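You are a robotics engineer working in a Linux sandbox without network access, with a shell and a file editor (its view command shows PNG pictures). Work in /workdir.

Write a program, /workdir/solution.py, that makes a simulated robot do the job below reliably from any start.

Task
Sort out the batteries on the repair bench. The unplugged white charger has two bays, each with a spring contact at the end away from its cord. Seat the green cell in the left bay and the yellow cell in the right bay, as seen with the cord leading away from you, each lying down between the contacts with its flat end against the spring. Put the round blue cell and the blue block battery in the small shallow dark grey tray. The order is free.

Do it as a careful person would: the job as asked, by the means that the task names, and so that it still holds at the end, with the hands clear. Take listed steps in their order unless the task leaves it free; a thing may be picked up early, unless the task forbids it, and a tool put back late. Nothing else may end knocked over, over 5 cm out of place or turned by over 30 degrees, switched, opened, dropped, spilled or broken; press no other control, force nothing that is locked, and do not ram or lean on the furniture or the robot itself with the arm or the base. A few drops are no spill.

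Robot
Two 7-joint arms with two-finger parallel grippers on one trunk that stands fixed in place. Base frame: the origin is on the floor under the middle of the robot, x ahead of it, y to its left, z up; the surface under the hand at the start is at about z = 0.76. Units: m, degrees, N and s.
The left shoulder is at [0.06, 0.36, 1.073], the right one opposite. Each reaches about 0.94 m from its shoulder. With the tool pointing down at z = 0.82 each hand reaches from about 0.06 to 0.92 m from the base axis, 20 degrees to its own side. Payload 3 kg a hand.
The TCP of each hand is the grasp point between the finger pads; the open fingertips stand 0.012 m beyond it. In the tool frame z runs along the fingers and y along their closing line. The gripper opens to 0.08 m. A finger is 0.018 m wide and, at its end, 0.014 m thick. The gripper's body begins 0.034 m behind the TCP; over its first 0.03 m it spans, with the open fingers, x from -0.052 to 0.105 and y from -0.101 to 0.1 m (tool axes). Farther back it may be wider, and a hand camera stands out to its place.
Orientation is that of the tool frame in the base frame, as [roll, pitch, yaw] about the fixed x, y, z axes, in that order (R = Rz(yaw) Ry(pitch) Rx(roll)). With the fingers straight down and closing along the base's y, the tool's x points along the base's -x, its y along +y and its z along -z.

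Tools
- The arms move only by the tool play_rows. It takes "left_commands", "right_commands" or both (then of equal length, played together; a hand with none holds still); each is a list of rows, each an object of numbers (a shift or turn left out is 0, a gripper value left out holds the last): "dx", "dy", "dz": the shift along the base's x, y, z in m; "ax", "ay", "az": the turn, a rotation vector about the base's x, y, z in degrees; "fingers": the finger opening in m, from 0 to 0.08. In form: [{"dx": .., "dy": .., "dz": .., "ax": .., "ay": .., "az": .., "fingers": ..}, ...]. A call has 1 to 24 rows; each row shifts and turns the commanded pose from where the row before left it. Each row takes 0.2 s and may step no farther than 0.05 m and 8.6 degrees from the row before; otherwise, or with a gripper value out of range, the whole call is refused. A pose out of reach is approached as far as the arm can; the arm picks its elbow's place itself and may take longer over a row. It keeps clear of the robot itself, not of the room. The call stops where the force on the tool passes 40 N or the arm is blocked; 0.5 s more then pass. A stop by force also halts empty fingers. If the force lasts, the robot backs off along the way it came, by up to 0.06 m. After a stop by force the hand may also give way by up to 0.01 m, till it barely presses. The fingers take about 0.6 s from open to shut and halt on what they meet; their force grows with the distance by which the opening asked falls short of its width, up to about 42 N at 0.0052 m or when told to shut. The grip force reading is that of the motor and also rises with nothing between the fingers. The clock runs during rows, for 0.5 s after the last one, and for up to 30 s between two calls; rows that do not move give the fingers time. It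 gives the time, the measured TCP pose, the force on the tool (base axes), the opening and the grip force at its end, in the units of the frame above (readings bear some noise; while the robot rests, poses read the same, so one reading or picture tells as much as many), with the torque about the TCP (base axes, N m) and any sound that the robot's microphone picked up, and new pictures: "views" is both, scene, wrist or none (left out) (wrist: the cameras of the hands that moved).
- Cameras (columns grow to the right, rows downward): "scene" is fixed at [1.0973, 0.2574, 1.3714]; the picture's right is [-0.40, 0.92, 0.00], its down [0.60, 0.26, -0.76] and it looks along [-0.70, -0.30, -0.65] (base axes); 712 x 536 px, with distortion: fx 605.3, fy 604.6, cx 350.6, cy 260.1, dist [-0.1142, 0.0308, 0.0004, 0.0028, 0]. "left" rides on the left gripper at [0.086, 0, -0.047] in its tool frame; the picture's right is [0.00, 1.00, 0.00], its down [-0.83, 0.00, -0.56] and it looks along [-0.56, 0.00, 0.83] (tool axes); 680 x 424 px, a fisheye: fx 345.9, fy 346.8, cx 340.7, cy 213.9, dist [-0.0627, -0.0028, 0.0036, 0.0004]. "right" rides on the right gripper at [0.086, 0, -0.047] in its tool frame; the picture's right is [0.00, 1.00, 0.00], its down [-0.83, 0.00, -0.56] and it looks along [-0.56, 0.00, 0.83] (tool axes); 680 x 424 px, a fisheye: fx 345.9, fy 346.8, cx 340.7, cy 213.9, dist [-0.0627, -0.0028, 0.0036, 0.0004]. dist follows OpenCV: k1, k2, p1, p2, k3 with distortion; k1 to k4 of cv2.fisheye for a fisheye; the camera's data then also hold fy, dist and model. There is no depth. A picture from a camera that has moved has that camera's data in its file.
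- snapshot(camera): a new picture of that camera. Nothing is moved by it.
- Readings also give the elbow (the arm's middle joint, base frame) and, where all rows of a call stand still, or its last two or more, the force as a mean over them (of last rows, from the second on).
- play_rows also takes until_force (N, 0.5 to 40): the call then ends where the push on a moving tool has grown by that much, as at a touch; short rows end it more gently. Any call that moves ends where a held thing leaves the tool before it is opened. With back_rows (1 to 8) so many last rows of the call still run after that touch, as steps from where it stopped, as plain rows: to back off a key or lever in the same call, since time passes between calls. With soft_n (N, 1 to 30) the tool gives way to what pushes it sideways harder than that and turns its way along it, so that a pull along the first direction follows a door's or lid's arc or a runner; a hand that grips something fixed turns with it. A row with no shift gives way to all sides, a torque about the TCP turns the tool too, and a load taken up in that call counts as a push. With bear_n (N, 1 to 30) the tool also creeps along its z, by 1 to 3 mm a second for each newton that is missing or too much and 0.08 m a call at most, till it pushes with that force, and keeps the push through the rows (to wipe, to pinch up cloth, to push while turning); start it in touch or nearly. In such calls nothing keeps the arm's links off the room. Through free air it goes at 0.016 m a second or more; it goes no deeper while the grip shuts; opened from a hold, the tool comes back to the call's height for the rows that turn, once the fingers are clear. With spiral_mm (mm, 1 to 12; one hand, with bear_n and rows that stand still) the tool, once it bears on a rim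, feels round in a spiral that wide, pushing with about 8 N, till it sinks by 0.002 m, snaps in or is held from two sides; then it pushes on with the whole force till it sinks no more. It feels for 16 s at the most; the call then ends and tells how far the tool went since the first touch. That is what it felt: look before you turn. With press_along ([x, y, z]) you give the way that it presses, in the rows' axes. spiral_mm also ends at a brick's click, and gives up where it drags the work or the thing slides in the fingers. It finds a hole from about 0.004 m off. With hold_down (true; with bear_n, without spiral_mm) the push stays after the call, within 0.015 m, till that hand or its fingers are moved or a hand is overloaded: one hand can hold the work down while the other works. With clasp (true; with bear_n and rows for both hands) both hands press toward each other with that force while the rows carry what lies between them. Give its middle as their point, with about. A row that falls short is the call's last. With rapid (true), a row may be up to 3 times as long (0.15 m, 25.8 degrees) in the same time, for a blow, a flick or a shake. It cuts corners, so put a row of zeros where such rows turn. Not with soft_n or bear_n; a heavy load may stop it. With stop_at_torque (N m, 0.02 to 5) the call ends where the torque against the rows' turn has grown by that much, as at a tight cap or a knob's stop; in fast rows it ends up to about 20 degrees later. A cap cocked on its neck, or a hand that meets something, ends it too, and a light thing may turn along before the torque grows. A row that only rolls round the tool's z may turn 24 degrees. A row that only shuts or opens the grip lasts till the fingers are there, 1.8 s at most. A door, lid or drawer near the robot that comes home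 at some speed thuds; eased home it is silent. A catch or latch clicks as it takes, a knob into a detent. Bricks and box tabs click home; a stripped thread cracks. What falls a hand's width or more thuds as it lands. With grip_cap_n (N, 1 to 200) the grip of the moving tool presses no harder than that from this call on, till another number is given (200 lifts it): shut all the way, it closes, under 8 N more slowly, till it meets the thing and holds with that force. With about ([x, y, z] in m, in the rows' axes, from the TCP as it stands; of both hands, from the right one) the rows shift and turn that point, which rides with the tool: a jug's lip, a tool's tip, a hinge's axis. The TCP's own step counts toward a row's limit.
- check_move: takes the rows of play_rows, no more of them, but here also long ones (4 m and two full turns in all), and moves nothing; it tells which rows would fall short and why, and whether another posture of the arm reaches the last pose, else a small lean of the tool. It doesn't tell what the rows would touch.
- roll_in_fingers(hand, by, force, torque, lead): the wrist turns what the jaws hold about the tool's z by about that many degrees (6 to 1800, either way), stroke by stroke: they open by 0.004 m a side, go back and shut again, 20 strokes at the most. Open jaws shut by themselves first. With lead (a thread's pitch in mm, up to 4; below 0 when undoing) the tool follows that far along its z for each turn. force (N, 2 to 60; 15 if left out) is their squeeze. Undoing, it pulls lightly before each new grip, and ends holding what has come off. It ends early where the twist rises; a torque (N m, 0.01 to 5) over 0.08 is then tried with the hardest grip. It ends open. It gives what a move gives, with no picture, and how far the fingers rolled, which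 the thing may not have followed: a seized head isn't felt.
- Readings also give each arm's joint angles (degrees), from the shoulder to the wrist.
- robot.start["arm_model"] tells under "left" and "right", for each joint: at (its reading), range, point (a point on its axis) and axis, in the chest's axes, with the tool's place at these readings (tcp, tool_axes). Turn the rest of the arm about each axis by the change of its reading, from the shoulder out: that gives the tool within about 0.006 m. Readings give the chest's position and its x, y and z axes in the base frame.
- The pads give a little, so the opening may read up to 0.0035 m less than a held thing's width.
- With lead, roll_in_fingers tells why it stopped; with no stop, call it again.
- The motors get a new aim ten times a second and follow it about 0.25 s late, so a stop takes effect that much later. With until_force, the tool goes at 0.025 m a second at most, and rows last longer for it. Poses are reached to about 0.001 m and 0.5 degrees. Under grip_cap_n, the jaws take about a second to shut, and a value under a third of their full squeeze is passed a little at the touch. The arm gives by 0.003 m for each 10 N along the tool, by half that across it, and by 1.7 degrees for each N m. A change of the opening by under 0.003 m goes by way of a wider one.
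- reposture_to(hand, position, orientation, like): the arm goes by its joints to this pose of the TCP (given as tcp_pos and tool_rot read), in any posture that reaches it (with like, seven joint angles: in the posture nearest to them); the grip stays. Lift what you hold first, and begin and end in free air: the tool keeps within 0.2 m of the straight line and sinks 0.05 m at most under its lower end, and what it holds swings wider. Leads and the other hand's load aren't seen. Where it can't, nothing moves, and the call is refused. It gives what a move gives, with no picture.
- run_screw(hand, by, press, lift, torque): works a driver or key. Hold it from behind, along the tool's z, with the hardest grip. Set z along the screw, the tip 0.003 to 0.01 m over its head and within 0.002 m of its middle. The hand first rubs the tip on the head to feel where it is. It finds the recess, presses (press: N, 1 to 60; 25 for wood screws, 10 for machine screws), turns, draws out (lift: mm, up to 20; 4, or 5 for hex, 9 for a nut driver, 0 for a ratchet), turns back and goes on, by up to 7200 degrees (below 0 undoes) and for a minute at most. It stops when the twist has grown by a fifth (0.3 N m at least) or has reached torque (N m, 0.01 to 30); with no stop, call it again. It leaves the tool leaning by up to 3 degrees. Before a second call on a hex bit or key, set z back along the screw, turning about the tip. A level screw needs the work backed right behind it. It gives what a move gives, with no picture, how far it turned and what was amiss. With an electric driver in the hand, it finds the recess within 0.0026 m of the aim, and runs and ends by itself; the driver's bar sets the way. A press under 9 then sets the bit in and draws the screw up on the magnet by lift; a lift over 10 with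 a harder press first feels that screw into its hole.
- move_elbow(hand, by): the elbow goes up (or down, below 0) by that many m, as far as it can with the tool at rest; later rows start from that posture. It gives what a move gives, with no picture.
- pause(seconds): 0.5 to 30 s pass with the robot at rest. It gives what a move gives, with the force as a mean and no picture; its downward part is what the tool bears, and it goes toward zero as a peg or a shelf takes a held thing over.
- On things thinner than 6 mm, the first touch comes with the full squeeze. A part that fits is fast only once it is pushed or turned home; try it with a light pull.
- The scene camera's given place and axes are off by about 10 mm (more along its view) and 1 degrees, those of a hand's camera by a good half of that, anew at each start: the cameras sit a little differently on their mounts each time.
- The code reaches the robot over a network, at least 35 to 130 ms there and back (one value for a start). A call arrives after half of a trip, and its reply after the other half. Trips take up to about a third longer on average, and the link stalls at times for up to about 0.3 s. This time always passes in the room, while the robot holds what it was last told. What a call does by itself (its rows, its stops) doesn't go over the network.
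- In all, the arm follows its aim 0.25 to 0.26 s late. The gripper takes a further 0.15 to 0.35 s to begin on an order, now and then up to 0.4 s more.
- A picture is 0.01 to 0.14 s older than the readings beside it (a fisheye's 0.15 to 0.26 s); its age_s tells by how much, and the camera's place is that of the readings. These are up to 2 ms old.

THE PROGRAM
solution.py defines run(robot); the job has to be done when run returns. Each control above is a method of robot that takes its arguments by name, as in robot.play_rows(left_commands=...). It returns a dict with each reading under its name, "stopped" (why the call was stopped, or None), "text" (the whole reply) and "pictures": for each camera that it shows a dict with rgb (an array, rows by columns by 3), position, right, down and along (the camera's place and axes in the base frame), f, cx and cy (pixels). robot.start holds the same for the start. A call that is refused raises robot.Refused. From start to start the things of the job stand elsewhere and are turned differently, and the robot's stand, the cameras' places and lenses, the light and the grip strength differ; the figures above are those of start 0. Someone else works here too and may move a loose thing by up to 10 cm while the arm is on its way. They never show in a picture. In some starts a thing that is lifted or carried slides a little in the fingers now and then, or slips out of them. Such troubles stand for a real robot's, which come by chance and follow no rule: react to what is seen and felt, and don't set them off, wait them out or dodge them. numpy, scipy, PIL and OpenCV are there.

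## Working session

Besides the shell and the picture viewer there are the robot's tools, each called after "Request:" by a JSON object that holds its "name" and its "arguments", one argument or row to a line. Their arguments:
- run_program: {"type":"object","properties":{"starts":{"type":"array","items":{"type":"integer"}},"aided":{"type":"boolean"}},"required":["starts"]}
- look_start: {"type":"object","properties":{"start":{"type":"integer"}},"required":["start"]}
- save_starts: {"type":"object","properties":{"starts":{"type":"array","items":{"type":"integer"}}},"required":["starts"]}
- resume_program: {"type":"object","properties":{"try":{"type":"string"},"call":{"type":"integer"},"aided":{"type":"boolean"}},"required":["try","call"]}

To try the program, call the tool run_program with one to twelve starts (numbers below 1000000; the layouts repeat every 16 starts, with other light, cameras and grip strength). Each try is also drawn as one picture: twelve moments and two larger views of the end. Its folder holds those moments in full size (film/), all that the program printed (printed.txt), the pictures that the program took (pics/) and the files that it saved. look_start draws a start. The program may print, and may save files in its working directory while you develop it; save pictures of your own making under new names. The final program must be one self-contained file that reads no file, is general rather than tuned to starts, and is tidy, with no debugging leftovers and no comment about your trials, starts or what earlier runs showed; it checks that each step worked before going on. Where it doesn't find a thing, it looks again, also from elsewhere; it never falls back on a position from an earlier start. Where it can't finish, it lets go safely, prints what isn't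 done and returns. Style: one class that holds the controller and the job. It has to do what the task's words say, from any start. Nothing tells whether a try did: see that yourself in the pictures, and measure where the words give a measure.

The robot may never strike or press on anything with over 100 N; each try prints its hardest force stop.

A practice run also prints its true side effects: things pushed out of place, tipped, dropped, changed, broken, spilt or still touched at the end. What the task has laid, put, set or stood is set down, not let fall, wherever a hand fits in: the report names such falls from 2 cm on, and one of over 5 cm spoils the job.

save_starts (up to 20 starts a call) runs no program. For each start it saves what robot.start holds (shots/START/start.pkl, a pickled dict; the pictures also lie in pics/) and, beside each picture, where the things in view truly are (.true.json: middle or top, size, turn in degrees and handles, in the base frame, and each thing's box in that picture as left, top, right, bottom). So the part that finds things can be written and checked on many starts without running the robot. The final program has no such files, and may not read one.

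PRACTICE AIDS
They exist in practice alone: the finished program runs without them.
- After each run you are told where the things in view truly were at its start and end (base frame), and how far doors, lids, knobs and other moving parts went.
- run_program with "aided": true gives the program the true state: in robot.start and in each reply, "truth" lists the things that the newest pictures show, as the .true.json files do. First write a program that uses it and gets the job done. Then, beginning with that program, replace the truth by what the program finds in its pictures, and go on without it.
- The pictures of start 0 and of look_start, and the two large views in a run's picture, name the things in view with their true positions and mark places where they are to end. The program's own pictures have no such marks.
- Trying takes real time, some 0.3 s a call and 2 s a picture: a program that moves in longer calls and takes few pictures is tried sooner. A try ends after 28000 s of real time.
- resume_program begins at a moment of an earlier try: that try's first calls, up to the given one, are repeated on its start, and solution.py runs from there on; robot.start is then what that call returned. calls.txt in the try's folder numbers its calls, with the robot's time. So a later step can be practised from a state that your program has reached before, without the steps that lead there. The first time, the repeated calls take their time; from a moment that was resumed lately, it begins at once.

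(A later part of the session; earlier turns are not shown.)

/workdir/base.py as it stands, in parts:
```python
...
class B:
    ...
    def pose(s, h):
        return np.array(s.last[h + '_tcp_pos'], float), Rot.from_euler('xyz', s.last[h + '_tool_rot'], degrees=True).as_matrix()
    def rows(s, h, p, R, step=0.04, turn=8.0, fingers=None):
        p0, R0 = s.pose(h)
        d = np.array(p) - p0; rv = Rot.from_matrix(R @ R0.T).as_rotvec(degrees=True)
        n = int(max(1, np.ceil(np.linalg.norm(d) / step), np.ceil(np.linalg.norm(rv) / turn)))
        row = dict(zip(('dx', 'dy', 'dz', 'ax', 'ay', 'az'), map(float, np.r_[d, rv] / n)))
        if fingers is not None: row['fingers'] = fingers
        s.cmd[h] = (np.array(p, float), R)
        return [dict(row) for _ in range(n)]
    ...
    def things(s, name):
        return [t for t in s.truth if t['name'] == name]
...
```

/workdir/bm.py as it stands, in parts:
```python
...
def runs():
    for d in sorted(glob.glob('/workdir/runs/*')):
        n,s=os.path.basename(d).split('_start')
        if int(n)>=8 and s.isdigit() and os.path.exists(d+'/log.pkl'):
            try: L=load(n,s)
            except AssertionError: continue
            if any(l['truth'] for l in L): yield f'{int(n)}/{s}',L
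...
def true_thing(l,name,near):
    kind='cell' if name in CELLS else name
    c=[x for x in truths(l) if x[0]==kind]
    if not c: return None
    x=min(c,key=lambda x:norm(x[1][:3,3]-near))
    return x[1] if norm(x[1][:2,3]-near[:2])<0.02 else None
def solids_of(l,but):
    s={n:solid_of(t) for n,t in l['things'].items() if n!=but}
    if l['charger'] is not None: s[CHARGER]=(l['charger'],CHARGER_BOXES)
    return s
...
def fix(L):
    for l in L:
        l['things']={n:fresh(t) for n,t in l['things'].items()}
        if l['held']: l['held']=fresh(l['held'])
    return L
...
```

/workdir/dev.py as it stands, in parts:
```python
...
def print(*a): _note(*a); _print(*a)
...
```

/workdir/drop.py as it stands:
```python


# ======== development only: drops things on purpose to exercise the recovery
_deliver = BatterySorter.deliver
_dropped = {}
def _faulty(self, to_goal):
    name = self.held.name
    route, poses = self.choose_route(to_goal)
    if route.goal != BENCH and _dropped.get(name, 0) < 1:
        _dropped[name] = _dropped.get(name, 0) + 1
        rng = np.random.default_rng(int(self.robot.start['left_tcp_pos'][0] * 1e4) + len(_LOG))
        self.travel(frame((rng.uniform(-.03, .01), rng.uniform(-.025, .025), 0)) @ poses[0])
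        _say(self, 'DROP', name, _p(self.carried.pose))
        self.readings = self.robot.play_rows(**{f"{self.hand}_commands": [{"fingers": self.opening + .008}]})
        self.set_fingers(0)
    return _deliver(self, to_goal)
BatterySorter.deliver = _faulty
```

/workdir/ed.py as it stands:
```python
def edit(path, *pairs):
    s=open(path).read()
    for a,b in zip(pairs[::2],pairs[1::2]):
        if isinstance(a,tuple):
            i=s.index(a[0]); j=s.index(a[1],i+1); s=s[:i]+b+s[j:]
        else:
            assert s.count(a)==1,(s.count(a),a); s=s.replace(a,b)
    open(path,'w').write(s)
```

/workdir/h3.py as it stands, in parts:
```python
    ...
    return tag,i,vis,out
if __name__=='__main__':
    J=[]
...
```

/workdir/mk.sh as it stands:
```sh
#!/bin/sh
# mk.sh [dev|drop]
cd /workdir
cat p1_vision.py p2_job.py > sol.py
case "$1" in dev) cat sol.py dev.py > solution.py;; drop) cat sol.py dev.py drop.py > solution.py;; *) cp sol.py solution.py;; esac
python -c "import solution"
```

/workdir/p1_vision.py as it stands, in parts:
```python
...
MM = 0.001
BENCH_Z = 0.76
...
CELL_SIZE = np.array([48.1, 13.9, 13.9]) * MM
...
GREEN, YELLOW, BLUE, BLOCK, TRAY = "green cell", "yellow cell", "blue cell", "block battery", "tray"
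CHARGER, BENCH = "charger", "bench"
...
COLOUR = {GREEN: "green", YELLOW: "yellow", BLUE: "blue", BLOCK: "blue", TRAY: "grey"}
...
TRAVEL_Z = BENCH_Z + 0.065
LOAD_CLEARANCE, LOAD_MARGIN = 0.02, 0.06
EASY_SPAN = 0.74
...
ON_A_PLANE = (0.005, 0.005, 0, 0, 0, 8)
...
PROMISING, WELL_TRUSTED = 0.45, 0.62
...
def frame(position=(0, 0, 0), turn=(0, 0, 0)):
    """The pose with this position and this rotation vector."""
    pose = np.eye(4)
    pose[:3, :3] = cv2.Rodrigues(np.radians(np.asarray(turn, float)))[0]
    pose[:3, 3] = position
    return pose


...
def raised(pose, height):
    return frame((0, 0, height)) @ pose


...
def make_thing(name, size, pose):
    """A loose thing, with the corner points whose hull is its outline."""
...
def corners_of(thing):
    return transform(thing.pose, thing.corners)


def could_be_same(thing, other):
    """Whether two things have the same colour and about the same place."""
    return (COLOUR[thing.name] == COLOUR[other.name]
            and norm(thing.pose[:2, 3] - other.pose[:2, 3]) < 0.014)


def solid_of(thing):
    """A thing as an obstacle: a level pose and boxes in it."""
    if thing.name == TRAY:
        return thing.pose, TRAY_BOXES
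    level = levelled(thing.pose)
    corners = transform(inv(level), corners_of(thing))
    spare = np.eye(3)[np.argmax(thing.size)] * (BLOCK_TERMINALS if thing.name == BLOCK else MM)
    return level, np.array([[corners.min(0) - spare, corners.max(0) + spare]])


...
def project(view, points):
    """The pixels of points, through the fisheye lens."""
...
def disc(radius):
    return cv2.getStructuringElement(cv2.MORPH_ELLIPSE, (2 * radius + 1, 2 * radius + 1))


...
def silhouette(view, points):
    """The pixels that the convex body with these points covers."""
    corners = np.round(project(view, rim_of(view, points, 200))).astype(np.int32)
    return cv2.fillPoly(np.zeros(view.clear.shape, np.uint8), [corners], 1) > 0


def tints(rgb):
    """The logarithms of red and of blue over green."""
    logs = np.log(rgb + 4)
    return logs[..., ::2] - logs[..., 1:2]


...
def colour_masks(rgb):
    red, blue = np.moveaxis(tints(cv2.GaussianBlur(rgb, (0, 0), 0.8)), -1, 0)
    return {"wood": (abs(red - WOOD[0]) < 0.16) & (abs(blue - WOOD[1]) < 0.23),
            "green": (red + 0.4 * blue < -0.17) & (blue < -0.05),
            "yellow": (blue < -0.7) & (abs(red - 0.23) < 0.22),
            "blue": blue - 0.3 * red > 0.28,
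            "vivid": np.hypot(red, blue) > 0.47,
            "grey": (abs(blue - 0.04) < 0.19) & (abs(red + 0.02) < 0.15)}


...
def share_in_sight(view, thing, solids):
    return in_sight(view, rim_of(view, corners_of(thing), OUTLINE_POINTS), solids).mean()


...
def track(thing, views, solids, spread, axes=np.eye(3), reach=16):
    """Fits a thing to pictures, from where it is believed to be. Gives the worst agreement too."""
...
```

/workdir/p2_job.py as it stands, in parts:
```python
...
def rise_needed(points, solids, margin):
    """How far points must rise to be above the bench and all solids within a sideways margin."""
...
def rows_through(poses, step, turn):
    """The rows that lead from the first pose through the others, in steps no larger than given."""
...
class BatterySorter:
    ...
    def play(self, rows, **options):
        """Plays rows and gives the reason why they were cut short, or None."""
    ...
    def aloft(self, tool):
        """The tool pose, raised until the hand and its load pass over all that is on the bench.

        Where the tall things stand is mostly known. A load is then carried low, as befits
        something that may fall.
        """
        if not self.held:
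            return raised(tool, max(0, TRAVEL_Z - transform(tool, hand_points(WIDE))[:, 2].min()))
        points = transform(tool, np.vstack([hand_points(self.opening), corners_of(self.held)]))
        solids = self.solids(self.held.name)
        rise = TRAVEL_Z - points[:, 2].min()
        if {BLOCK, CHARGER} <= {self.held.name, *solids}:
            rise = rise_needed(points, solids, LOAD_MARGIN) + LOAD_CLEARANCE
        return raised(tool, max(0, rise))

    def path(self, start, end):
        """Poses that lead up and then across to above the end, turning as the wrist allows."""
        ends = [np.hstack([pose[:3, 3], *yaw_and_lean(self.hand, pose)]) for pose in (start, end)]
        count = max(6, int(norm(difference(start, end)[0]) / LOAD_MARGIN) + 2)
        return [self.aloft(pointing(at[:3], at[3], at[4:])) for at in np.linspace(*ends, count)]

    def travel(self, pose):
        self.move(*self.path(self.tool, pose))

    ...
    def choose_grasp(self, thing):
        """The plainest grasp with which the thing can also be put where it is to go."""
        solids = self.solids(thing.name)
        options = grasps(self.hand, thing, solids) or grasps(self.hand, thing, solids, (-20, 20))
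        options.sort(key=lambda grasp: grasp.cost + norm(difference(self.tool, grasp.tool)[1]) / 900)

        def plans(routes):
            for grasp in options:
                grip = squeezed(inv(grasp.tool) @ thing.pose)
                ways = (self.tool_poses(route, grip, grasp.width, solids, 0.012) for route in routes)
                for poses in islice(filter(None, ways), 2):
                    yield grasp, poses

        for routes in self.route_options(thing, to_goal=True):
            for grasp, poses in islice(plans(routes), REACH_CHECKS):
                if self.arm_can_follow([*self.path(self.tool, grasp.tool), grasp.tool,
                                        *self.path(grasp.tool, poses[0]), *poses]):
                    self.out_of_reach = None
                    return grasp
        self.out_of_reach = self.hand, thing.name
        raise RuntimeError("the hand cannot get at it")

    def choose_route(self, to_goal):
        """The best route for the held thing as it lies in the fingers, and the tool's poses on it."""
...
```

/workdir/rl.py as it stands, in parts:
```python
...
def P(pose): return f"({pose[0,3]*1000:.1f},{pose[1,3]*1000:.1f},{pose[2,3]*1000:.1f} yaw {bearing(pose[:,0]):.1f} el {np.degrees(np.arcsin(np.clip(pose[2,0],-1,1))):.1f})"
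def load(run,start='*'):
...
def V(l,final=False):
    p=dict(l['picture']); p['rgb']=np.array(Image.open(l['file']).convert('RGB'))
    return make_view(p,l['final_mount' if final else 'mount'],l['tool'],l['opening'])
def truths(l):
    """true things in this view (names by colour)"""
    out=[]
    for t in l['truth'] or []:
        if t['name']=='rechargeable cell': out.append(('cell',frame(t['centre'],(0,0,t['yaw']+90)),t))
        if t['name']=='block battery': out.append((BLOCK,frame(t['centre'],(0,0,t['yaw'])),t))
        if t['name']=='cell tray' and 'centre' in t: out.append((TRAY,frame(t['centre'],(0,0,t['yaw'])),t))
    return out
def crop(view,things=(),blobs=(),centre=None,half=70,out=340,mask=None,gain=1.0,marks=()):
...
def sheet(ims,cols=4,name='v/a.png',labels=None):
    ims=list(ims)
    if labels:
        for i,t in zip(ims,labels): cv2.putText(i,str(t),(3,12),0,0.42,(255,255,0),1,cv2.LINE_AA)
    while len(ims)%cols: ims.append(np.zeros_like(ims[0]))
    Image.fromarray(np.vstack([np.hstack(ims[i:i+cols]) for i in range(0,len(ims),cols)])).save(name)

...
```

Request:
{"name": "run_program", "arguments": {
  "starts": [15,1,27,19],
  "aided": true
}}

```text
start 15: the program ran to its end; ended at 1047 s after 572 calls; force stops 0; side effects: rechargeable cell was let fall 3 cm into its place; picture: runs/015_start15/film.png
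truly, at the start (base frame, m): rechargeable cell middle [0.694, 0.138, 0.767], turned -61.0 degrees; left charger bay top [0.758, 0.075, 0.786], turned -90.0 degrees; rechargeable cell middle [0.71, -0.08, 0.767], turned -90.0 degrees; right charger bay top [0.758, 0.025, 0.786], turned -90.0 degrees; rechargeable cell middle [0.638, -0.076, 0.767], turned -100.0 degrees; cell tray top [0.524, -0.086, 0.764], turned 73.0 degrees; block battery middle [0.611, 0.402, 0.784], turned 19.0 degrees; cell tray middle [0.524, -0.086, 0.766], turned 73.0 degrees; left spring contact middle [0.733, 0.075, 0.793], slid to -0.0 (shut 0.0, open 0.005); right spring contact middle [0.733, 0.025, 0.793], slid to -0.0 (shut 0.0, open 0.005); lead drawer middle [0.58, -0.285, 0.623], slid to 0.0 (shut 0.0, open 0.32); tool drawer middle [0.58, 0.385, 0.623], slid to 0.0 (shut 0.0, open 0.32); battery charger middle [0.78, 0.05, 0.779], turned -90.0 degrees
truly, at the end (base frame, m): rechargeable cell middle [0.758, 0.075, 0.793], turned -88.0 degrees; left charger bay top [0.758, 0.075, 0.786], turned -90.0 degrees; rechargeable cell middle [0.753, 0.046, 0.793], turned 83.0 degrees; right charger bay top [0.758, 0.025, 0.786], turned -90.0 degrees; rechargeable cell middle [0.54, -0.053, 0.771], turned -115.0 degrees; cell tray top [0.524, -0.086, 0.764], turned 73.0 degrees; block battery middle [0.52, -0.101, 0.788], turned -17.0 degrees
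truly, parts that move: left spring contact slides from 0 (shut) to 5 (open) mm: -0 at the start, -0 to 2 on the way, 2 at the end; right spring contact slides from 0 (shut) to 5 (open) mm: -0 at the start, -0 to -0 on the way, -0 at the end; lead drawer slides from 0 (shut) to 320 (open) mm: 0 at the start, 0 to 0 on the way, 0 at the end; tool drawer slides from 0 (shut) to 320 (open) mm: 0 at the start, 0 to 0 on the way, 0 at the end; soldering station switch turns from -12 (shut) to 12 (open) degrees: -12 at the start, -12 to -12 on the way, -12 at the end
The blue cell: it slipped out of the fingers.
The block battery: it slipped out of the fingers.
The green cell: it slipped out of the fingers.
The yellow cell: it slipped out of the fingers.
The yellow cell: the hand cannot get at it.
The yellow cell: the hand cannot get at it.
The yellow cell: the hand cannot get at it.
The yellow cell: the hand cannot get at it.
The yellow cell: the hand cannot get at it.
The yellow cell: the hand cannot get at it.
The yellow cell: the hand cannot get at it.
The yellow cell: the hand cannot get at it.
The yellow cell: the hand cannot get at it.
The yellow cell: the hand cannot get at it.
The yellow cell: the hand cannot get at it.
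The yellow cell: the hand cannot get at it.
The yellow cell: the hand cannot get at it.
The yellow cell: the hand cannot get at it.
The yellow cell: the hand cannot get at it.
The yellow cell: the hand cannot get at it.
The yellow cell: the hand cannot get at it.
The yellow cell: the hand cannot get at it.
The yellow cell: the hand cannot get at it.
The yellow cell: the hand cannot get at it.
Not done: yellow cell.
views 110 calls 572 real 834 {'play_rows': 591, 'snapshot': 114, 'check_move': 10, 'reposture_to': 12}

start 1: the program ran to its end; ended at 1996 s after 1113 calls; force stops 0; side effects: cell was dropped, not set down; cell was dropped, not set down; picture: runs/015_start1/film.png
truly, at the start (base frame, m): rechargeable cell middle [0.697, 0.184, 0.767], turned -149.0 degrees; left charger bay top [0.758, -0.025, 0.786], turned -90.0 degrees; rechargeable cell middle [0.71, -0.18, 0.767], turned -90.0 degrees; right charger bay top [0.758, -0.075, 0.786], turned -90.0 degrees; rechargeable cell middle [0.635, -0.161, 0.767], turned 4.0 degrees; cell tray top [0.541, -0.232, 0.764], turned 45.0 degrees; block battery middle [0.473, 0.103, 0.784], turned 120.0 degrees; cell tray middle [0.541, -0.232, 0.766], turned 45.0 degrees; left spring contact middle [0.733, -0.025, 0.793], slid to -0.0 (shut 0.0, open 0.005); right spring contact middle [0.733, -0.075, 0.793], slid to -0.0 (shut 0.0, open 0.005); battery charger middle [0.78, -0.05, 0.779], turned -90.0 degrees; lead drawer middle [0.58, -0.385, 0.623], slid to 0.0 (shut 0.0, open 0.32)
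truly, at the end (base frame, m): rechargeable cell middle [0.897, 0.134, 0.767], turned 43.0 degrees; left charger bay top [0.758, -0.025, 0.786], turned -90.0 degrees; rechargeable cell middle [1.027, -0.172, 0.767], turned 168.0 degrees; right charger bay top [0.758, -0.075, 0.786], turned -90.0 degrees; rechargeable cell middle [0.529, -0.245, 0.771], turned 46.0 degrees; cell tray top [0.541, -0.232, 0.764], turned 45.0 degrees; block battery middle [0.551, -0.224, 0.788], turned 136.0 degrees; cell tray middle [0.541, -0.232, 0.766], turned 45.0 degrees
truly, parts that move: left spring contact slides from 0 (shut) to 5 (open) mm: -0 at the start, -0 to -0 on the way, -0 at the end; right spring contact slides from 0 (shut) to 5 (open) mm: -0 at the start, -0 to -0 on the way, -0 at the end; lead drawer slides from 0 (shut) to 320 (open) mm: 0 at the start, 0 to 0 on the way, 0 at the end; tool drawer slides from 0 (shut) to 320 (open) mm: 0 at the start, 0 to 0 on the way, 0 at the end; heat knob turns from 0 (shut) to 270 (open) degrees: 0 at the start, 0 to 0 on the way, 0 at the end; soldering station switch turns from -12 (shut) to 12 (open) degrees: -12 at the start, -12 to -12 on the way, -12 at the end; disc player play key slides from 0 (shut) to 2 (open) mm: -0 at the start, -0 to -0 on the way, -0 at the end; disc player stop key slides from 0 (shut) to 2 (open) mm: -0 at the start, -0 to -0 on the way, -0 at the end
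The blue cell: it slipped out of the fingers.
The block battery: it slipped out of the fingers.
The green cell: it slipped out of the fingers.
The green cell: the green cell is not to be seen.
The yellow cell: the hand cannot get at it.
The yellow cell: the hand cannot get at it.
The yellow cell: the hand cannot get at it.
The yellow cell: the hand cannot get at it.
The yellow cell: the hand cannot get at it.
The yellow cell: it slipped out of the fingers.
The yellow cell: the yellow cell is not to be seen.
The green cell: the green cell is not to be seen.
The yellow cell: the yellow cell is not to be seen.
The green cell: the green cell is not to be seen.
The yellow cell: the yellow cell is not to be seen.
Not done: green cell, yellow cell.
views 275 calls 1112 real 1480 {'play_rows': 1044, 'snapshot': 274, 'check_move': 9, 'reposture_to': 20}

start 27: the program ran to its end; ended at 668 s after 446 calls; force stops 0; side effects: none; picture: runs/015_start27/film.png
truly, at the start (base frame, m): rechargeable cell middle [0.718, 0.099, 0.767], turned -20.0 degrees; left charger bay top [0.758, -0.025, 0.786], turned -90.0 degrees; rechargeable cell middle [0.71, -0.18, 0.767], turned -90.0 degrees; right charger bay top [0.758, -0.075, 0.786], turned -90.0 degrees; rechargeable cell middle [0.64, -0.165, 0.767], turned 62.0 degrees; cell tray top [0.439, -0.059, 0.764], turned 119.0 degrees; block battery middle [0.496, 0.065, 0.784], turned 18.0 degrees; left spring contact middle [0.733, -0.025, 0.793], slid to -0.0 (shut 0.0, open 0.005); right spring contact middle [0.733, -0.075, 0.793], slid to -0.0 (shut 0.0, open 0.005); battery charger middle [0.78, -0.05, 0.779], turned -90.0 degrees; pedal circuit board middle [0.915, 0.2, 0.77], turned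 -86.0 degrees; cell tray middle [0.439, -0.059, 0.766], turned 119.0 degrees; open pedal shell middle [0.89, 0.345, 0.778], turned -114.0 degrees; lead drawer middle [0.58, -0.385, 0.623], slid to 0.0 (shut 0.0, open 0.32); tool drawer middle [0.58, 0.285, 0.623], slid to 0.0 (shut 0.0, open 0.32); heat knob middle [1.04, 0.235, 0.822], turned to 0.0 degrees (shut 0.0, open 270.0)
truly, at the end (base frame, m): rechargeable cell middle [0.759, -0.024, 0.793], turned -90.0 degrees; left charger bay top [0.759, -0.024, 0.786], turned -90.0 degrees; rechargeable cell middle [0.759, -0.074, 0.793], turned -90.0 degrees; right charger bay top [0.759, -0.074, 0.786], turned -90.0 degrees; rechargeable cell middle [0.429, -0.047, 0.771], turned 118.0 degrees; cell tray top [0.437, -0.06, 0.764], turned 117.0 degrees; block battery middle [0.448, -0.073, 0.777], turned 44.0 degrees
truly, parts that move: left spring contact slides from 0 (shut) to 5 (open) mm: -0 at the start, -0 to 2 on the way, 1.9 at the end; right spring contact slides from 0 (shut) to 5 (open) mm: -0 at the start, -0 to 2 on the way, 2 at the end; lead drawer slides from 0 (shut) to 320 (open) mm: 0 at the start, 0 to 0 on the way, 0 at the end; tool drawer slides from 0 (shut) to 320 (open) mm: 0 at the start, 0 to 0 on the way, 0 at the end; heat knob turns from 0 (shut) to 270 (open) degrees: 0 at the start, 0 to 0 on the way, 0 at the end; disc player lid turns from 0 (shut) to 95 (open) degrees: -0 at the start, -0 to -0 on the way, -0 at the end; disc player play key slides from 0 (shut) to 2 (open) mm: -0 at the start, -0 to -0 on the way, -0 at the end; soldering station switch turns from -12 (shut) to 12 (open) degrees: -12 at the start, -12 to -12 on the way, -12 at the end
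The blue cell: it slipped out of the fingers.
The block battery: it slipped out of the fingers.
The green cell: it slipped out of the fingers.
The yellow cell: it slipped out of the fingers.
All four batteries are in place.
views 84 calls 446 real 573 {'play_rows': 419, 'snapshot': 90, 'check_move': 13, 'reposture_to': 1}

start 19: the program ran to its end; ended at 699 s after 460 calls; force stops 0; side effects: none; picture: runs/015_start19/film.png
truly, at the start (base frame, m): rechargeable cell middle [0.666, 0.228, 0.767], turned 134.0 degrees; left charger bay top [0.708, 0.075, 0.786], turned -90.0 degrees; rechargeable cell middle [0.644, -0.06, 0.767], turned 47.0 degrees; right charger bay top [0.708, 0.025, 0.786], turned -90.0 degrees; rechargeable cell middle [0.572, -0.067, 0.767], turned -92.0 degrees; cell tray top [0.457, -0.024, 0.764], turned -110.0 degrees; block battery middle [0.415, 0.165, 0.784], turned -131.0 degrees; cell tray middle [0.457, -0.024, 0.766], turned -110.0 degrees; right spring contact middle [0.683, 0.025, 0.793], slid to -0.0 (shut 0.0, open 0.005); left spring contact middle [0.683, 0.075, 0.793], slid to -0.0 (shut 0.0, open 0.005); lesson disc middle [0.845, -0.295, 0.761], turned -50.0 degrees; battery charger middle [0.73, 0.05, 0.779], turned -90.0 degrees; music disc middle [0.9, -0.165, 0.761], turned -90.0 degrees; string packet middle [0.77, -0.51, 0.763], turned -73.0 degrees; pedal circuit board middle [0.865, 0.3, 0.77], turned -86.0 degrees
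truly, at the end (base frame, m): rechargeable cell middle [0.709, 0.076, 0.793], turned -90.0 degrees; left charger bay top [0.708, 0.075, 0.786], turned -90.0 degrees; rechargeable cell middle [0.709, 0.025, 0.793], turned -90.0 degrees; right charger bay top [0.709, 0.025, 0.786], turned -90.0 degrees; rechargeable cell middle [0.476, -0.01, 0.771], turned -103.0 degrees; cell tray top [0.467, -0.027, 0.764], turned -107.0 degrees; block battery middle [0.463, -0.043, 0.777], turned -55.0 degrees
truly, parts that move: right spring contact slides from 0 (shut) to 5 (open) mm: -0 at the start, -0 to 2.1 on the way, 2 at the end; left spring contact slides from 0 (shut) to 5 (open) mm: -0 at the start, -0 to 2 on the way, 1.9 at the end; lead drawer slides from 0 (shut) to 320 (open) mm: 0 at the start, 0 to 0 on the way, 0 at the end; tool drawer slides from 0 (shut) to 320 (open) mm: 0 at the start, 0 to 0 on the way, 0 at the end; heat knob turns from 0 (shut) to 270 (open) degrees: 0 at the start, 0 to 0 on the way, 0 at the end; soldering station switch turns from -12 (shut) to 12 (open) degrees: -12 at the start, -12 to -12 on the way, -12 at the end
The blue cell: it is no longer where it was.
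The blue cell: it slipped out of the fingers.
The block battery: it slipped out of the fingers.
The green cell: it slipped out of the fingers.
The yellow cell: it slipped out of the fingers.
The yellow cell: it slipped out of the fingers.
All four batteries are in place.
views 90 calls 460 real 604 {'play_rows': 430, 'snapshot': 100, 'check_move': 16}
```

```bash
cd /workdir; grep -v FAILED runs/015_start1/log.txt | sed -n '/DROP green/,/DROP yellow/p' | cut -c1-230 | head -30; echo; sed -n '1,/inspect green/p' runs/015_start19/log.txt | cut -c1-150; echo; sed -n '/DROP yellow/,$p' runs/015_start19/log.txt | cut -c1-150 | head; python - <<'E'
from rl import *
L=load(15,19); last=None
for i,l in enumerate(L):
    for k,p,t in truths(l):
        if k==TRAY and t['centre']!=last: last=t['centre']; print(i,last,t['yaw'])
E
```

```text
  [291s v38 c198 l] DROP green cell (745.3,-4.9,836.3 yaw -0.1 el -16.7)
The green cell: it slipped out of the fingers.
The green cell: the green cell is not to be seen.
  [717s v94 c422 r] inspect yellow cell (710.3,-180.6,766.9 yaw 0.3 el -1.1) 0.77 votes 0.0 q -13 51 36
The yellow cell: the hand cannot get at it.
  [908s v121 c525 r] inspect yellow cell (710.4,-180.6,767.0 yaw -1.9 el 0.0) 0.77 votes 1.0 q -20 42 40
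The yellow cell: the hand cannot get at it.
  [944s v127 c547 r] inspect yellow cell (710.7,-180.4,767.0 yaw -1.3 el 0.0) 0.69 votes 1.0 q -28 65 60
The yellow cell: the hand cannot get at it.
  [1203s v160 c681 r] inspect yellow cell (711.2,-181.0,767.0 yaw 1.9 el 0.0) 0.71 votes 1.0 q -8 48 29
The yellow cell: the hand cannot get at it.
  [1218s v162 c689 r] inspect yellow cell (715.6,-181.2,767.0 yaw -179.6 el 0.0) 0.68 votes 1.0 q 18 34 -2
The yellow cell: the hand cannot get at it.
  [1243s v166 c704 r] inspect yellow cell (709.7,-181.1,767.0 yaw -0.0 el 0.0) 0.94 votes 2.0 q 18 33 -2
  [1243s v166 c705 r] grasp cost 1.21 open 0.034 grip (-0.0,-0.0,8.8 yaw -0.0 el 18.0)
  [1266s v168 c720 r]   held (-0.0,0.0,9.3 yaw 0.0 el 17.8) -> (-0.3,1.3,9.4 yaw -0.5 el 17.0) ag 0.97 votes 3.00
  [1269s v168 c722 r] DROP yellow cell (765.2,-87.0,837.3 yaw 0.2 el -17.0)

  [43s v7 c26 r] mount [  0.6   3.2 -12.1] [-0.1  -0.13  0.24] charger (708.5,50.4,786.0 yaw 0.1 el 0.0)
  [54s v9 c32 r] inspect tray (458.4,-23.3,766.0 yaw 70.3 el 0.0) 0.89 votes 0.0 q 4 16 35
  [66s v11 c39 r] inspect blue cell (571.8,-66.5,767.0 yaw -1.9 el 0.0) 0.94 votes 0.0 q -16 43 47
  [66s v11 c40 r] grasp cost 0.31 open 0.034 grip (0.0,0.0,6.1 yaw -0.0 el 0.0)
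The blue cell: it is no longer where it was.
  [88s v14 c54 r] inspect tray (458.3,-23.2,766.0 yaw 70.2 el 0.0) 0.89 votes 0.0 q -1 18 39
  [97s v16 c60 r] inspect blue cell (553.3,5.2,767.0 yaw 97.9 el 0.0) 0.98 votes 0.0 q 31 33 8
  [97s v16 c61 r] grasp cost 0.31 open 0.034 grip (-0.0,0.0,6.1 yaw -180.0 el 0.0)
  [117s v18 c73 r]   held (-0.4,0.0,5.3 yaw -180.0 el 0.0) -> (0.2,-0.9,5.3 yaw 179.9 el 0.1) ag 1.00 
   c 75 STOP stopped in row 16 (right hand): the held thing left the tool; the commanded pose is now the measured one
The blue cell: it slipped out of the fingers.
  [135s v20 c85 r] inspect blue cell (456.8,-14.4,771.0 yaw 132.8 el 0.0) 0.97 votes 0.0 q 23 19 21
  [135s v20 c86 r] grasp cost 0.31 open 0.034 grip (0.0,0.0,6.1 yaw -0.0 el 0.0)
  [155s v22 c99 r]   held (-0.2,0.0,5.4 yaw -0.0 el -0.0) -> (-0.4,0.6,5.7 yaw 0.1 el -0.1) ag 0.96 
  [158s v23 c104 r]   held (-0.4,0.6,5.7 yaw 0.1 el -0.1) -> (-0.1,0.7,5.9 yaw -0.3 el -0.2) ag 0.93 
  [163s v23 c107 r] release (462.7,-9.4,770.5 yaw 160.0 el -0.0) F [0.2, 0.5, 0.4] 
  [177s v25 c117 r] inspect blue cell (463.6,-9.5,771.0 yaw 159.4 el 0.0) 0.95 votes 0.0 q -14 35 51
  [190s v27 c124 r] inspect block battery (415.5,164.9,782.5 yaw 48.7 el 0.0) 0.95 votes 0.0 q 26 31 31
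  [190s v27 c125 r] grasp cost 0.47 open 0.037 grip (0.0,0.0,10.5 yaw 180.0 el 0.0)
  [208s v29 c139 r]   held (-0.4,0.0,10.3 yaw -180.0 el -0.3) -> (-1.4,-0.1,11.4 yaw 179.8 el -0.8) ag 0.95 
  [212s v29 c141 r] DROP block battery (434.8,-20.4,822.3 yaw -19.6 el 0.0)
The block battery: it slipped out of the fingers.
  [228s v31 c153 r] inspect block battery (468.0,-29.6,777.0 yaw 168.5 el 0.0) 0.90 votes 0.0 q -10 25 47
  [228s v31 c154 r] grasp cost 6.74 open 0.065 grip (0.0,0.0,8.0 yaw 90.0 el 0.0)
  [247s v33 c166 r]   held (0.4,0.0,8.3 yaw 90.0 el -0.0) -> (-1.8,0.5,10.3 yaw 90.1 el -0.0) ag 0.91 
  [251s v34 c171 r]   held (-1.8,0.5,10.3 yaw 90.1 el -0.0) -> (-1.4,1.0,10.5 yaw 90.2 el -0.0) ag 0.98 
  [256s v34 c174 r] release (463.1,-40.4,775.3 yaw 162.9 el -0.1) F [-0.4, 0.5, -0.1] 
  [272s v36 c184 r] inspect block battery (461.5,-42.0,777.0 yaw 164.4 el 0.0) 0.95 votes 0.0 q 26 14 15
  [301s v41 c200 l] mount [-1.  -3.1  3.1] [0.03 0.01 0.01] charger (708.5,50.5,786.0 yaw 0.2 el 0.0)
  [313s v43 c207 l] inspect green cell FAILED(645.8,-60.8,767.0 yaw 136.7 el 0.0) q 22 42 15

0 [0.457, -0.024, 0.766] -110.0
19 [0.458, -0.024, 0.766] -110.0
30 [0.467, -0.027, 0.766] -107.0
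```

```bash
cd /workdir && cat > h5.py <<'E'
from bm import *
ims=[];lab=[]
L=load(15,1); L2=load(15,19)
for i in (93,94,95,121,122,128): print(i,{n:P(t.pose)+' %.2f'%t.trust for n,t in L[i]['things'].items() if n!=TRAY})
k=[i for i,l in enumerate(L2) if GREEN in l['things'] and l['things'][GREEN].pose[1,3]<0][0]; print('phantom from',k-1,L2[k]['things'][GREEN].trust)
Y=make_thing(YELLOW,CELL_SIZE,frame((.71,-.1805,.767))); Y2=make_thing(YELLOW,CELL_SIZE,frame((.644,-.06,.767),(0,0,137)))
for l,y,i in [(L[i],Y,i) for i in (93,94,120,121,161,162,165)]+[(L2[k-1],Y2,k-1)]:
    v=V(l); m=cv2.erode(silhouette(v,corners_of(y)).astype(np.uint8),disc(2))>0
    raw=v.picture['rgb'].astype(np.float32)
    print(i,'tint',np.median(tints(v.rgb[m]),0).round(2),'raw',np.median(tints(raw[m]),0).round(2),'rgb',np.median(raw[m],0),'Y %.2f G %.2f'%(v.masks['yellow'][m].mean(),v.masks['green'][m].mean()),'wood raw',np.median(tints(raw[v.masks['wood']&v.clear]),0).round(2),'ag %.2f'%track(y,[v],{},ON_A_PLANE)[0])
    ims.append(crop(v,[],centre=project(v,y.pose[:3,3]),half=100,out=350)); lab.append(i)
sheet(ims,4,labels=lab)
E
python h5.py
```

```text
93 {'blue cell': '(530.2,-246.1,771.0 yaw 135.6 el 0.0) 0.97', 'block battery': '(550.3,-223.9,786.5 yaw 135.7 el 0.0) 0.94', 'green cell': '(709.9,-181.0,767.0 yaw -0.3 el 0.0) 0.58'}
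94 {'blue cell': '(530.2,-246.1,771.0 yaw 135.6 el 0.0) 0.97', 'block battery': '(550.3,-223.9,786.5 yaw 135.7 el 0.0) 0.94', 'green cell': '(709.9,-181.0,767.0 yaw -0.3 el 0.0) 0.58', 'yellow cell': '(709.7,-181.0,767.0 yaw -0.2 el 0.0) 0.77'}
95 {'blue cell': '(530.2,-246.1,771.0 yaw 135.6 el 0.0) 0.97', 'block battery': '(550.3,-223.9,786.5 yaw 135.7 el 0.0) 0.94', 'green cell': '(709.9,-181.0,767.0 yaw -0.3 el 0.0) 0.58'}
121 {'blue cell': '(530.2,-246.1,771.0 yaw 135.6 el 0.0) 0.97', 'block battery': '(550.3,-223.9,786.5 yaw 135.7 el 0.0) 0.94', 'green cell': '(709.6,-180.9,767.0 yaw 0.1 el 0.0) 0.45', 'yellow cell': '(722.5,-180.7,767.0 yaw -0.3 el 0.0) 0.51'}
122 {'blue cell': '(530.2,-246.1,771.0 yaw 135.6 el 0.0) 0.97', 'block battery': '(550.3,-223.9,786.5 yaw 135.7 el 0.0) 0.94', 'green cell': '(709.1,-181.1,767.0 yaw 0.1 el 0.0) 0.50'}
128 {'blue cell': '(530.2,-246.1,771.0 yaw 135.6 el 0.0) 0.97', 'block battery': '(550.3,-223.9,786.5 yaw 135.7 el 0.0) 0.94', 'green cell': '(709.5,-180.8,767.0 yaw -0.2 el 0.0) 0.56'}
phantom from 11 0.5999020121518941
93 tint [ 0.24 -1.22] raw [ 0.31 -1.39] rgb [127.  91.  20.] Y 0.80 G 0.68 wood raw [ 0.28 -0.57] ag 0.94
94 tint [ 0.23 -0.72] raw [ 0.29 -0.87] rgb [134. 101.  40.] Y 0.52 G 0.18 wood raw [ 0.27 -0.54] ag 0.99
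120 tint [ 0.23 -0.73] raw [ 0.29 -0.87] rgb [121.  91.  35.] Y 0.51 G 0.19 wood raw [ 0.27 -0.54] ag 0.94
121 tint [ 0.25 -1.28] raw [ 0.33 -1.44] rgb [129.  92.  19.] Y 0.83 G 0.71 wood raw [ 0.28 -0.57] ag 1.00
161 tint [ 0.23 -0.75] raw [ 0.29 -0.9 ] rgb [134. 100.  38.] Y 0.53 G 0.20 wood raw [ 0.27 -0.54] ag 0.95
162 tint [ 0.24 -1.27] raw [ 0.32 -1.42] rgb [130.  95.  19.] Y 0.83 G 0.73 wood raw [ 0.29 -0.57] ag 1.00
165 tint [ 0.23 -0.71] raw [ 0.29 -0.86] rgb [137. 104.  43.] Y 0.49 G 0.19 wood raw [ 0.27 -0.54] ag 0.97
11 tint [ 0.24 -0.97] raw [ 0.3  -1.09] rgb [142. 107.  38.] Y 0.71 G 0.39 wood raw [ 0.27 -0.51] ag 0.96
```

View /workdir/v/a.png

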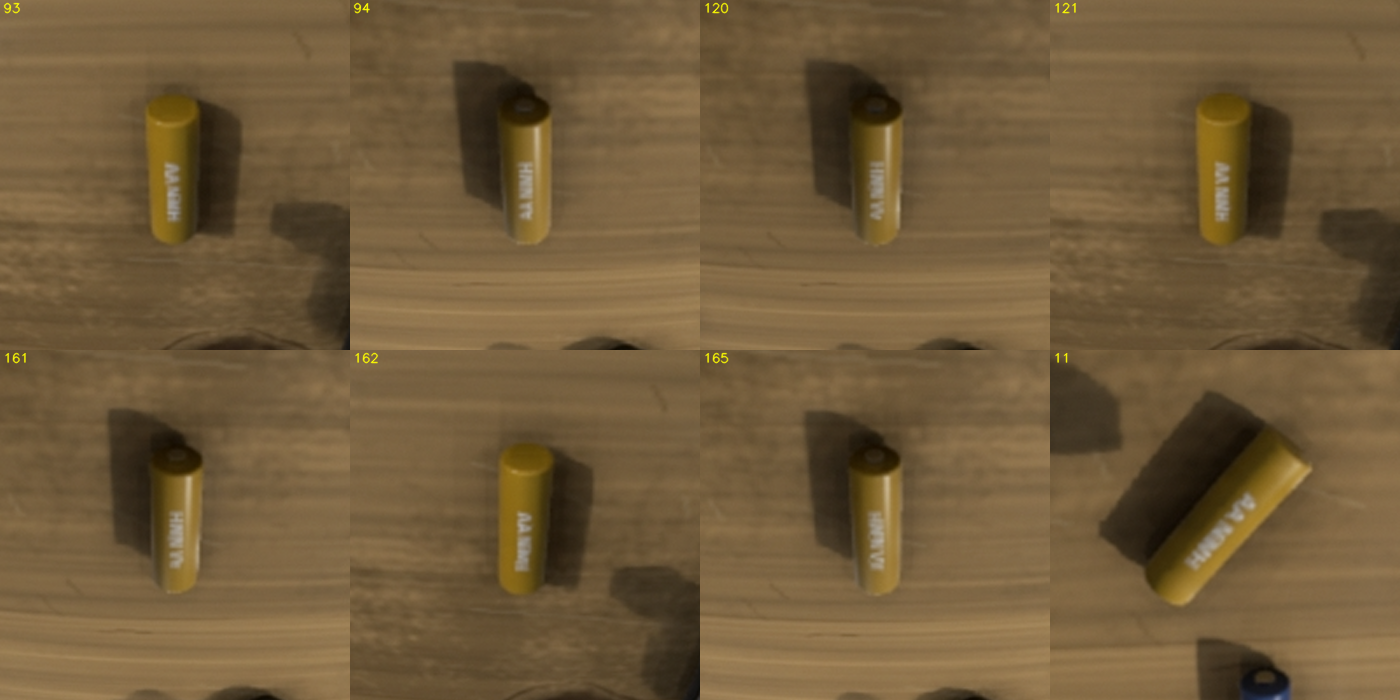

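```bash
cd /workdir && python - <<'E'
from ed import edit
edit('p1_vision.py','"green": (red + 0.4 * blue < -0.17) & (blue < -0.05),','"green": (red + 0.4 * blue < -0.17) & (blue < -0.05) & (red < 0),',
('''    """Whether two things have the same colour''','def solid_of'),'''    """Whether two batteries are too near each other, for their colours, to be both there."""
    apart = 14 * MM if COLOUR[thing.name] == COLOUR[other.name] else 8 * MM
    return (TRAY not in (thing.name, other.name)
            and norm(thing.pose[:2, 3] - other.pose[:2, 3]) < apart)


''',
'LOAD_CLEARANCE, LOAD_MARGIN = 0.02, 0.06','CARRY_Z = BENCH_Z + 0.02\nLOAD_CLEARANCE, LOAD_MARGIN = 0.01, 0.06')
edit('p2_job.py','''        rise = TRAVEL_Z - points[:, 2].min()
        if {BLOCK, CHARGER} <= {self.held.name, *solids}:
            rise = rise_needed(points, solids, LOAD_MARGIN) + LOAD_CLEARANCE
        return raised(tool, max(0, rise))
''','''        floor = CARRY_Z if {BLOCK, CHARGER} <= {self.held.name, *solids} else TRAVEL_Z
        rise = rise_needed(points, solids, LOAD_MARGIN) + LOAD_CLEARANCE
        return raised(tool, max(0, rise, floor - points[:, 2].min()))
''',
('''        Where the tall things stand''','''        """
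        if not self.held'''),'''        A load is carried low, provided that it is known where the tall things stand.
''',
'''        self.out_of_reach = self.hand, thing.name
''','''        self.out_of_reach = self.hand, thing.name
        self.things = {name: known for name, known in self.things.items()
                       if known.trust > WELL_TRUSTED}
''')
edit('drop.py','''        self.travel(frame((rng.uniform(-.03, .01), rng.uniform(-.025, .025), 0)) @ poses[0])
''','''        rows = rows_through([self.tool, *self.path(self.tool, poses[0])], 0.018, 6)
        self.play(rows[:int(len(rows) * rng.uniform(0.7, 1.05))])
''')
E
./mk.sh drop
cat > h6.py <<'E'
from bm import *
import multiprocessing as mp
cv2.setNumThreads(1)
C=('green','yellow','blue','grey','wood')
def job(a):
    tag,i,l=a; v=V(l); out=[]
    for n,t in l['things'].items():
        if t.trust>0.8 and norm(t.pose[:3,3]-v.pose[:3,3])<0.25 and true_thing(l,n,t.pose[:3,3]) is not None and share_in_sight(v,t,solids_of(l,n))>0.6 and not l['held']:
            m=cv2.erode(silhouette(v,corners_of(t)).astype(np.uint8),disc(2))>0; m&=v.clear
            if m.sum()>50: out.append((n,tag,i,[v.masks[c][m].mean() for c in C]))
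    return out
if __name__=='__main__':
    J=[(tag,i,l) for tag,L in runs() if int(tag.split('/')[0])>=11 for i,l in enumerate(fix(L)[:100]) if l['mount'] is not None]
    with mp.Pool(2) as pool: R=sum(pool.map(job,J),[])
    for n in COLOUR:
        A=np.array([r[3] for r in R if r[0]==n]); print(n,len(A),{c:np.percentile(A[:,k],(0,3,50,97,100)).round(2).tolist() for k,c in enumerate(C)})
        k=C.index(COLOUR[n]); print('   worst',[(r[1],r[2],round(r[3][k],2)) for r in sorted((r for r in R if r[0]==n),key=lambda r:r[3][k])[:5]])
E
OMP_NUM_THREADS=1 python h6.py | tail
```

```text
green cell 174 {'green': [0.47, 0.75, 0.9, 1.0, 1.0], 'yellow': [0.0, 0.0, 0.0, 0.01, 0.01], 'blue': [0.0, 0.0, 0.0, 0.0, 0.01], 'grey': [0.0, 0.0, 0.08, 0.17, 0.29], 'wood': [0.0, 0.0, 0.01, 0.12, 0.19]}
   worst [('15/15', 58, 0.47), ('12/4', 37, 0.64), ('12/10', 46, 0.69), ('15/19', 79, 0.74), ('15/19', 64, 0.75)]
yellow cell 94 {'green': [0.0, 0.0, 0.0, 0.0, 0.0], 'yellow': [0.21, 0.39, 0.71, 0.98, 1.0], 'blue': [0.0, 0.0, 0.0, 0.0, 0.0], 'grey': [0.0, 0.0, 0.03, 0.11, 0.12], 'wood': [0.0, 0.01, 0.17, 0.45, 0.71]}
   worst [('11/2', 28, 0.21), ('13/7', 32, 0.26), ('13/7', 30, 0.33), ('14/13', 96, 0.4), ('11/2', 54, 0.42)]
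blue cell 191 {'green': [0.0, 0.0, 0.0, 0.0, 0.0], 'yellow': [0.0, 0.0, 0.0, 0.0, 0.0], 'blue': [0.43, 0.5, 0.83, 1.0, 1.0], 'grey': [0.0, 0.0, 0.13, 0.43, 0.5], 'wood': [0.0, 0.0, 0.0, 0.03, 0.05]}
   worst [('14/13', 37, 0.43), ('14/13', 30, 0.43), ('14/13', 26, 0.44), ('14/13', 84, 0.49), ('14/13', 90, 0.49)]
block battery 154 {'green': [0.0, 0.0, 0.0, 0.0, 0.0], 'yellow': [0.0, 0.0, 0.0, 0.0, 0.0], 'blue': [0.5, 0.61, 0.89, 1.0, 1.0], 'grey': [0.0, 0.0, 0.08, 0.32, 0.38], 'wood': [0.0, 0.0, 0.0, 0.05, 0.11]}
   worst [('14/13', 37, 0.5), ('14/11', 49, 0.52), ('12/24', 26, 0.56), ('11/12', 41, 0.56), ('14/11', 55, 0.61)]
tray 227 {'green': [0.0, 0.0, 0.0, 0.0, 0.0], 'yellow': [0.0, 0.0, 0.0, 0.0, 0.01], 'blue': [0.0, 0.0, 0.17, 0.34, 0.41], 'grey': [0.46, 0.61, 0.78, 0.95, 1.0], 'wood': [0.0, 0.0, 0.03, 0.13, 0.39]}
   worst [('14/6', 50, 0.46), ('14/6', 51, 0.51), ('14/6', 49, 0.56), ('11/8', 68, 0.57), ('15/19', 30, 0.59)]
```

```bash
cd /workdir; ./mk.sh dev
```

```text
(no output)
```

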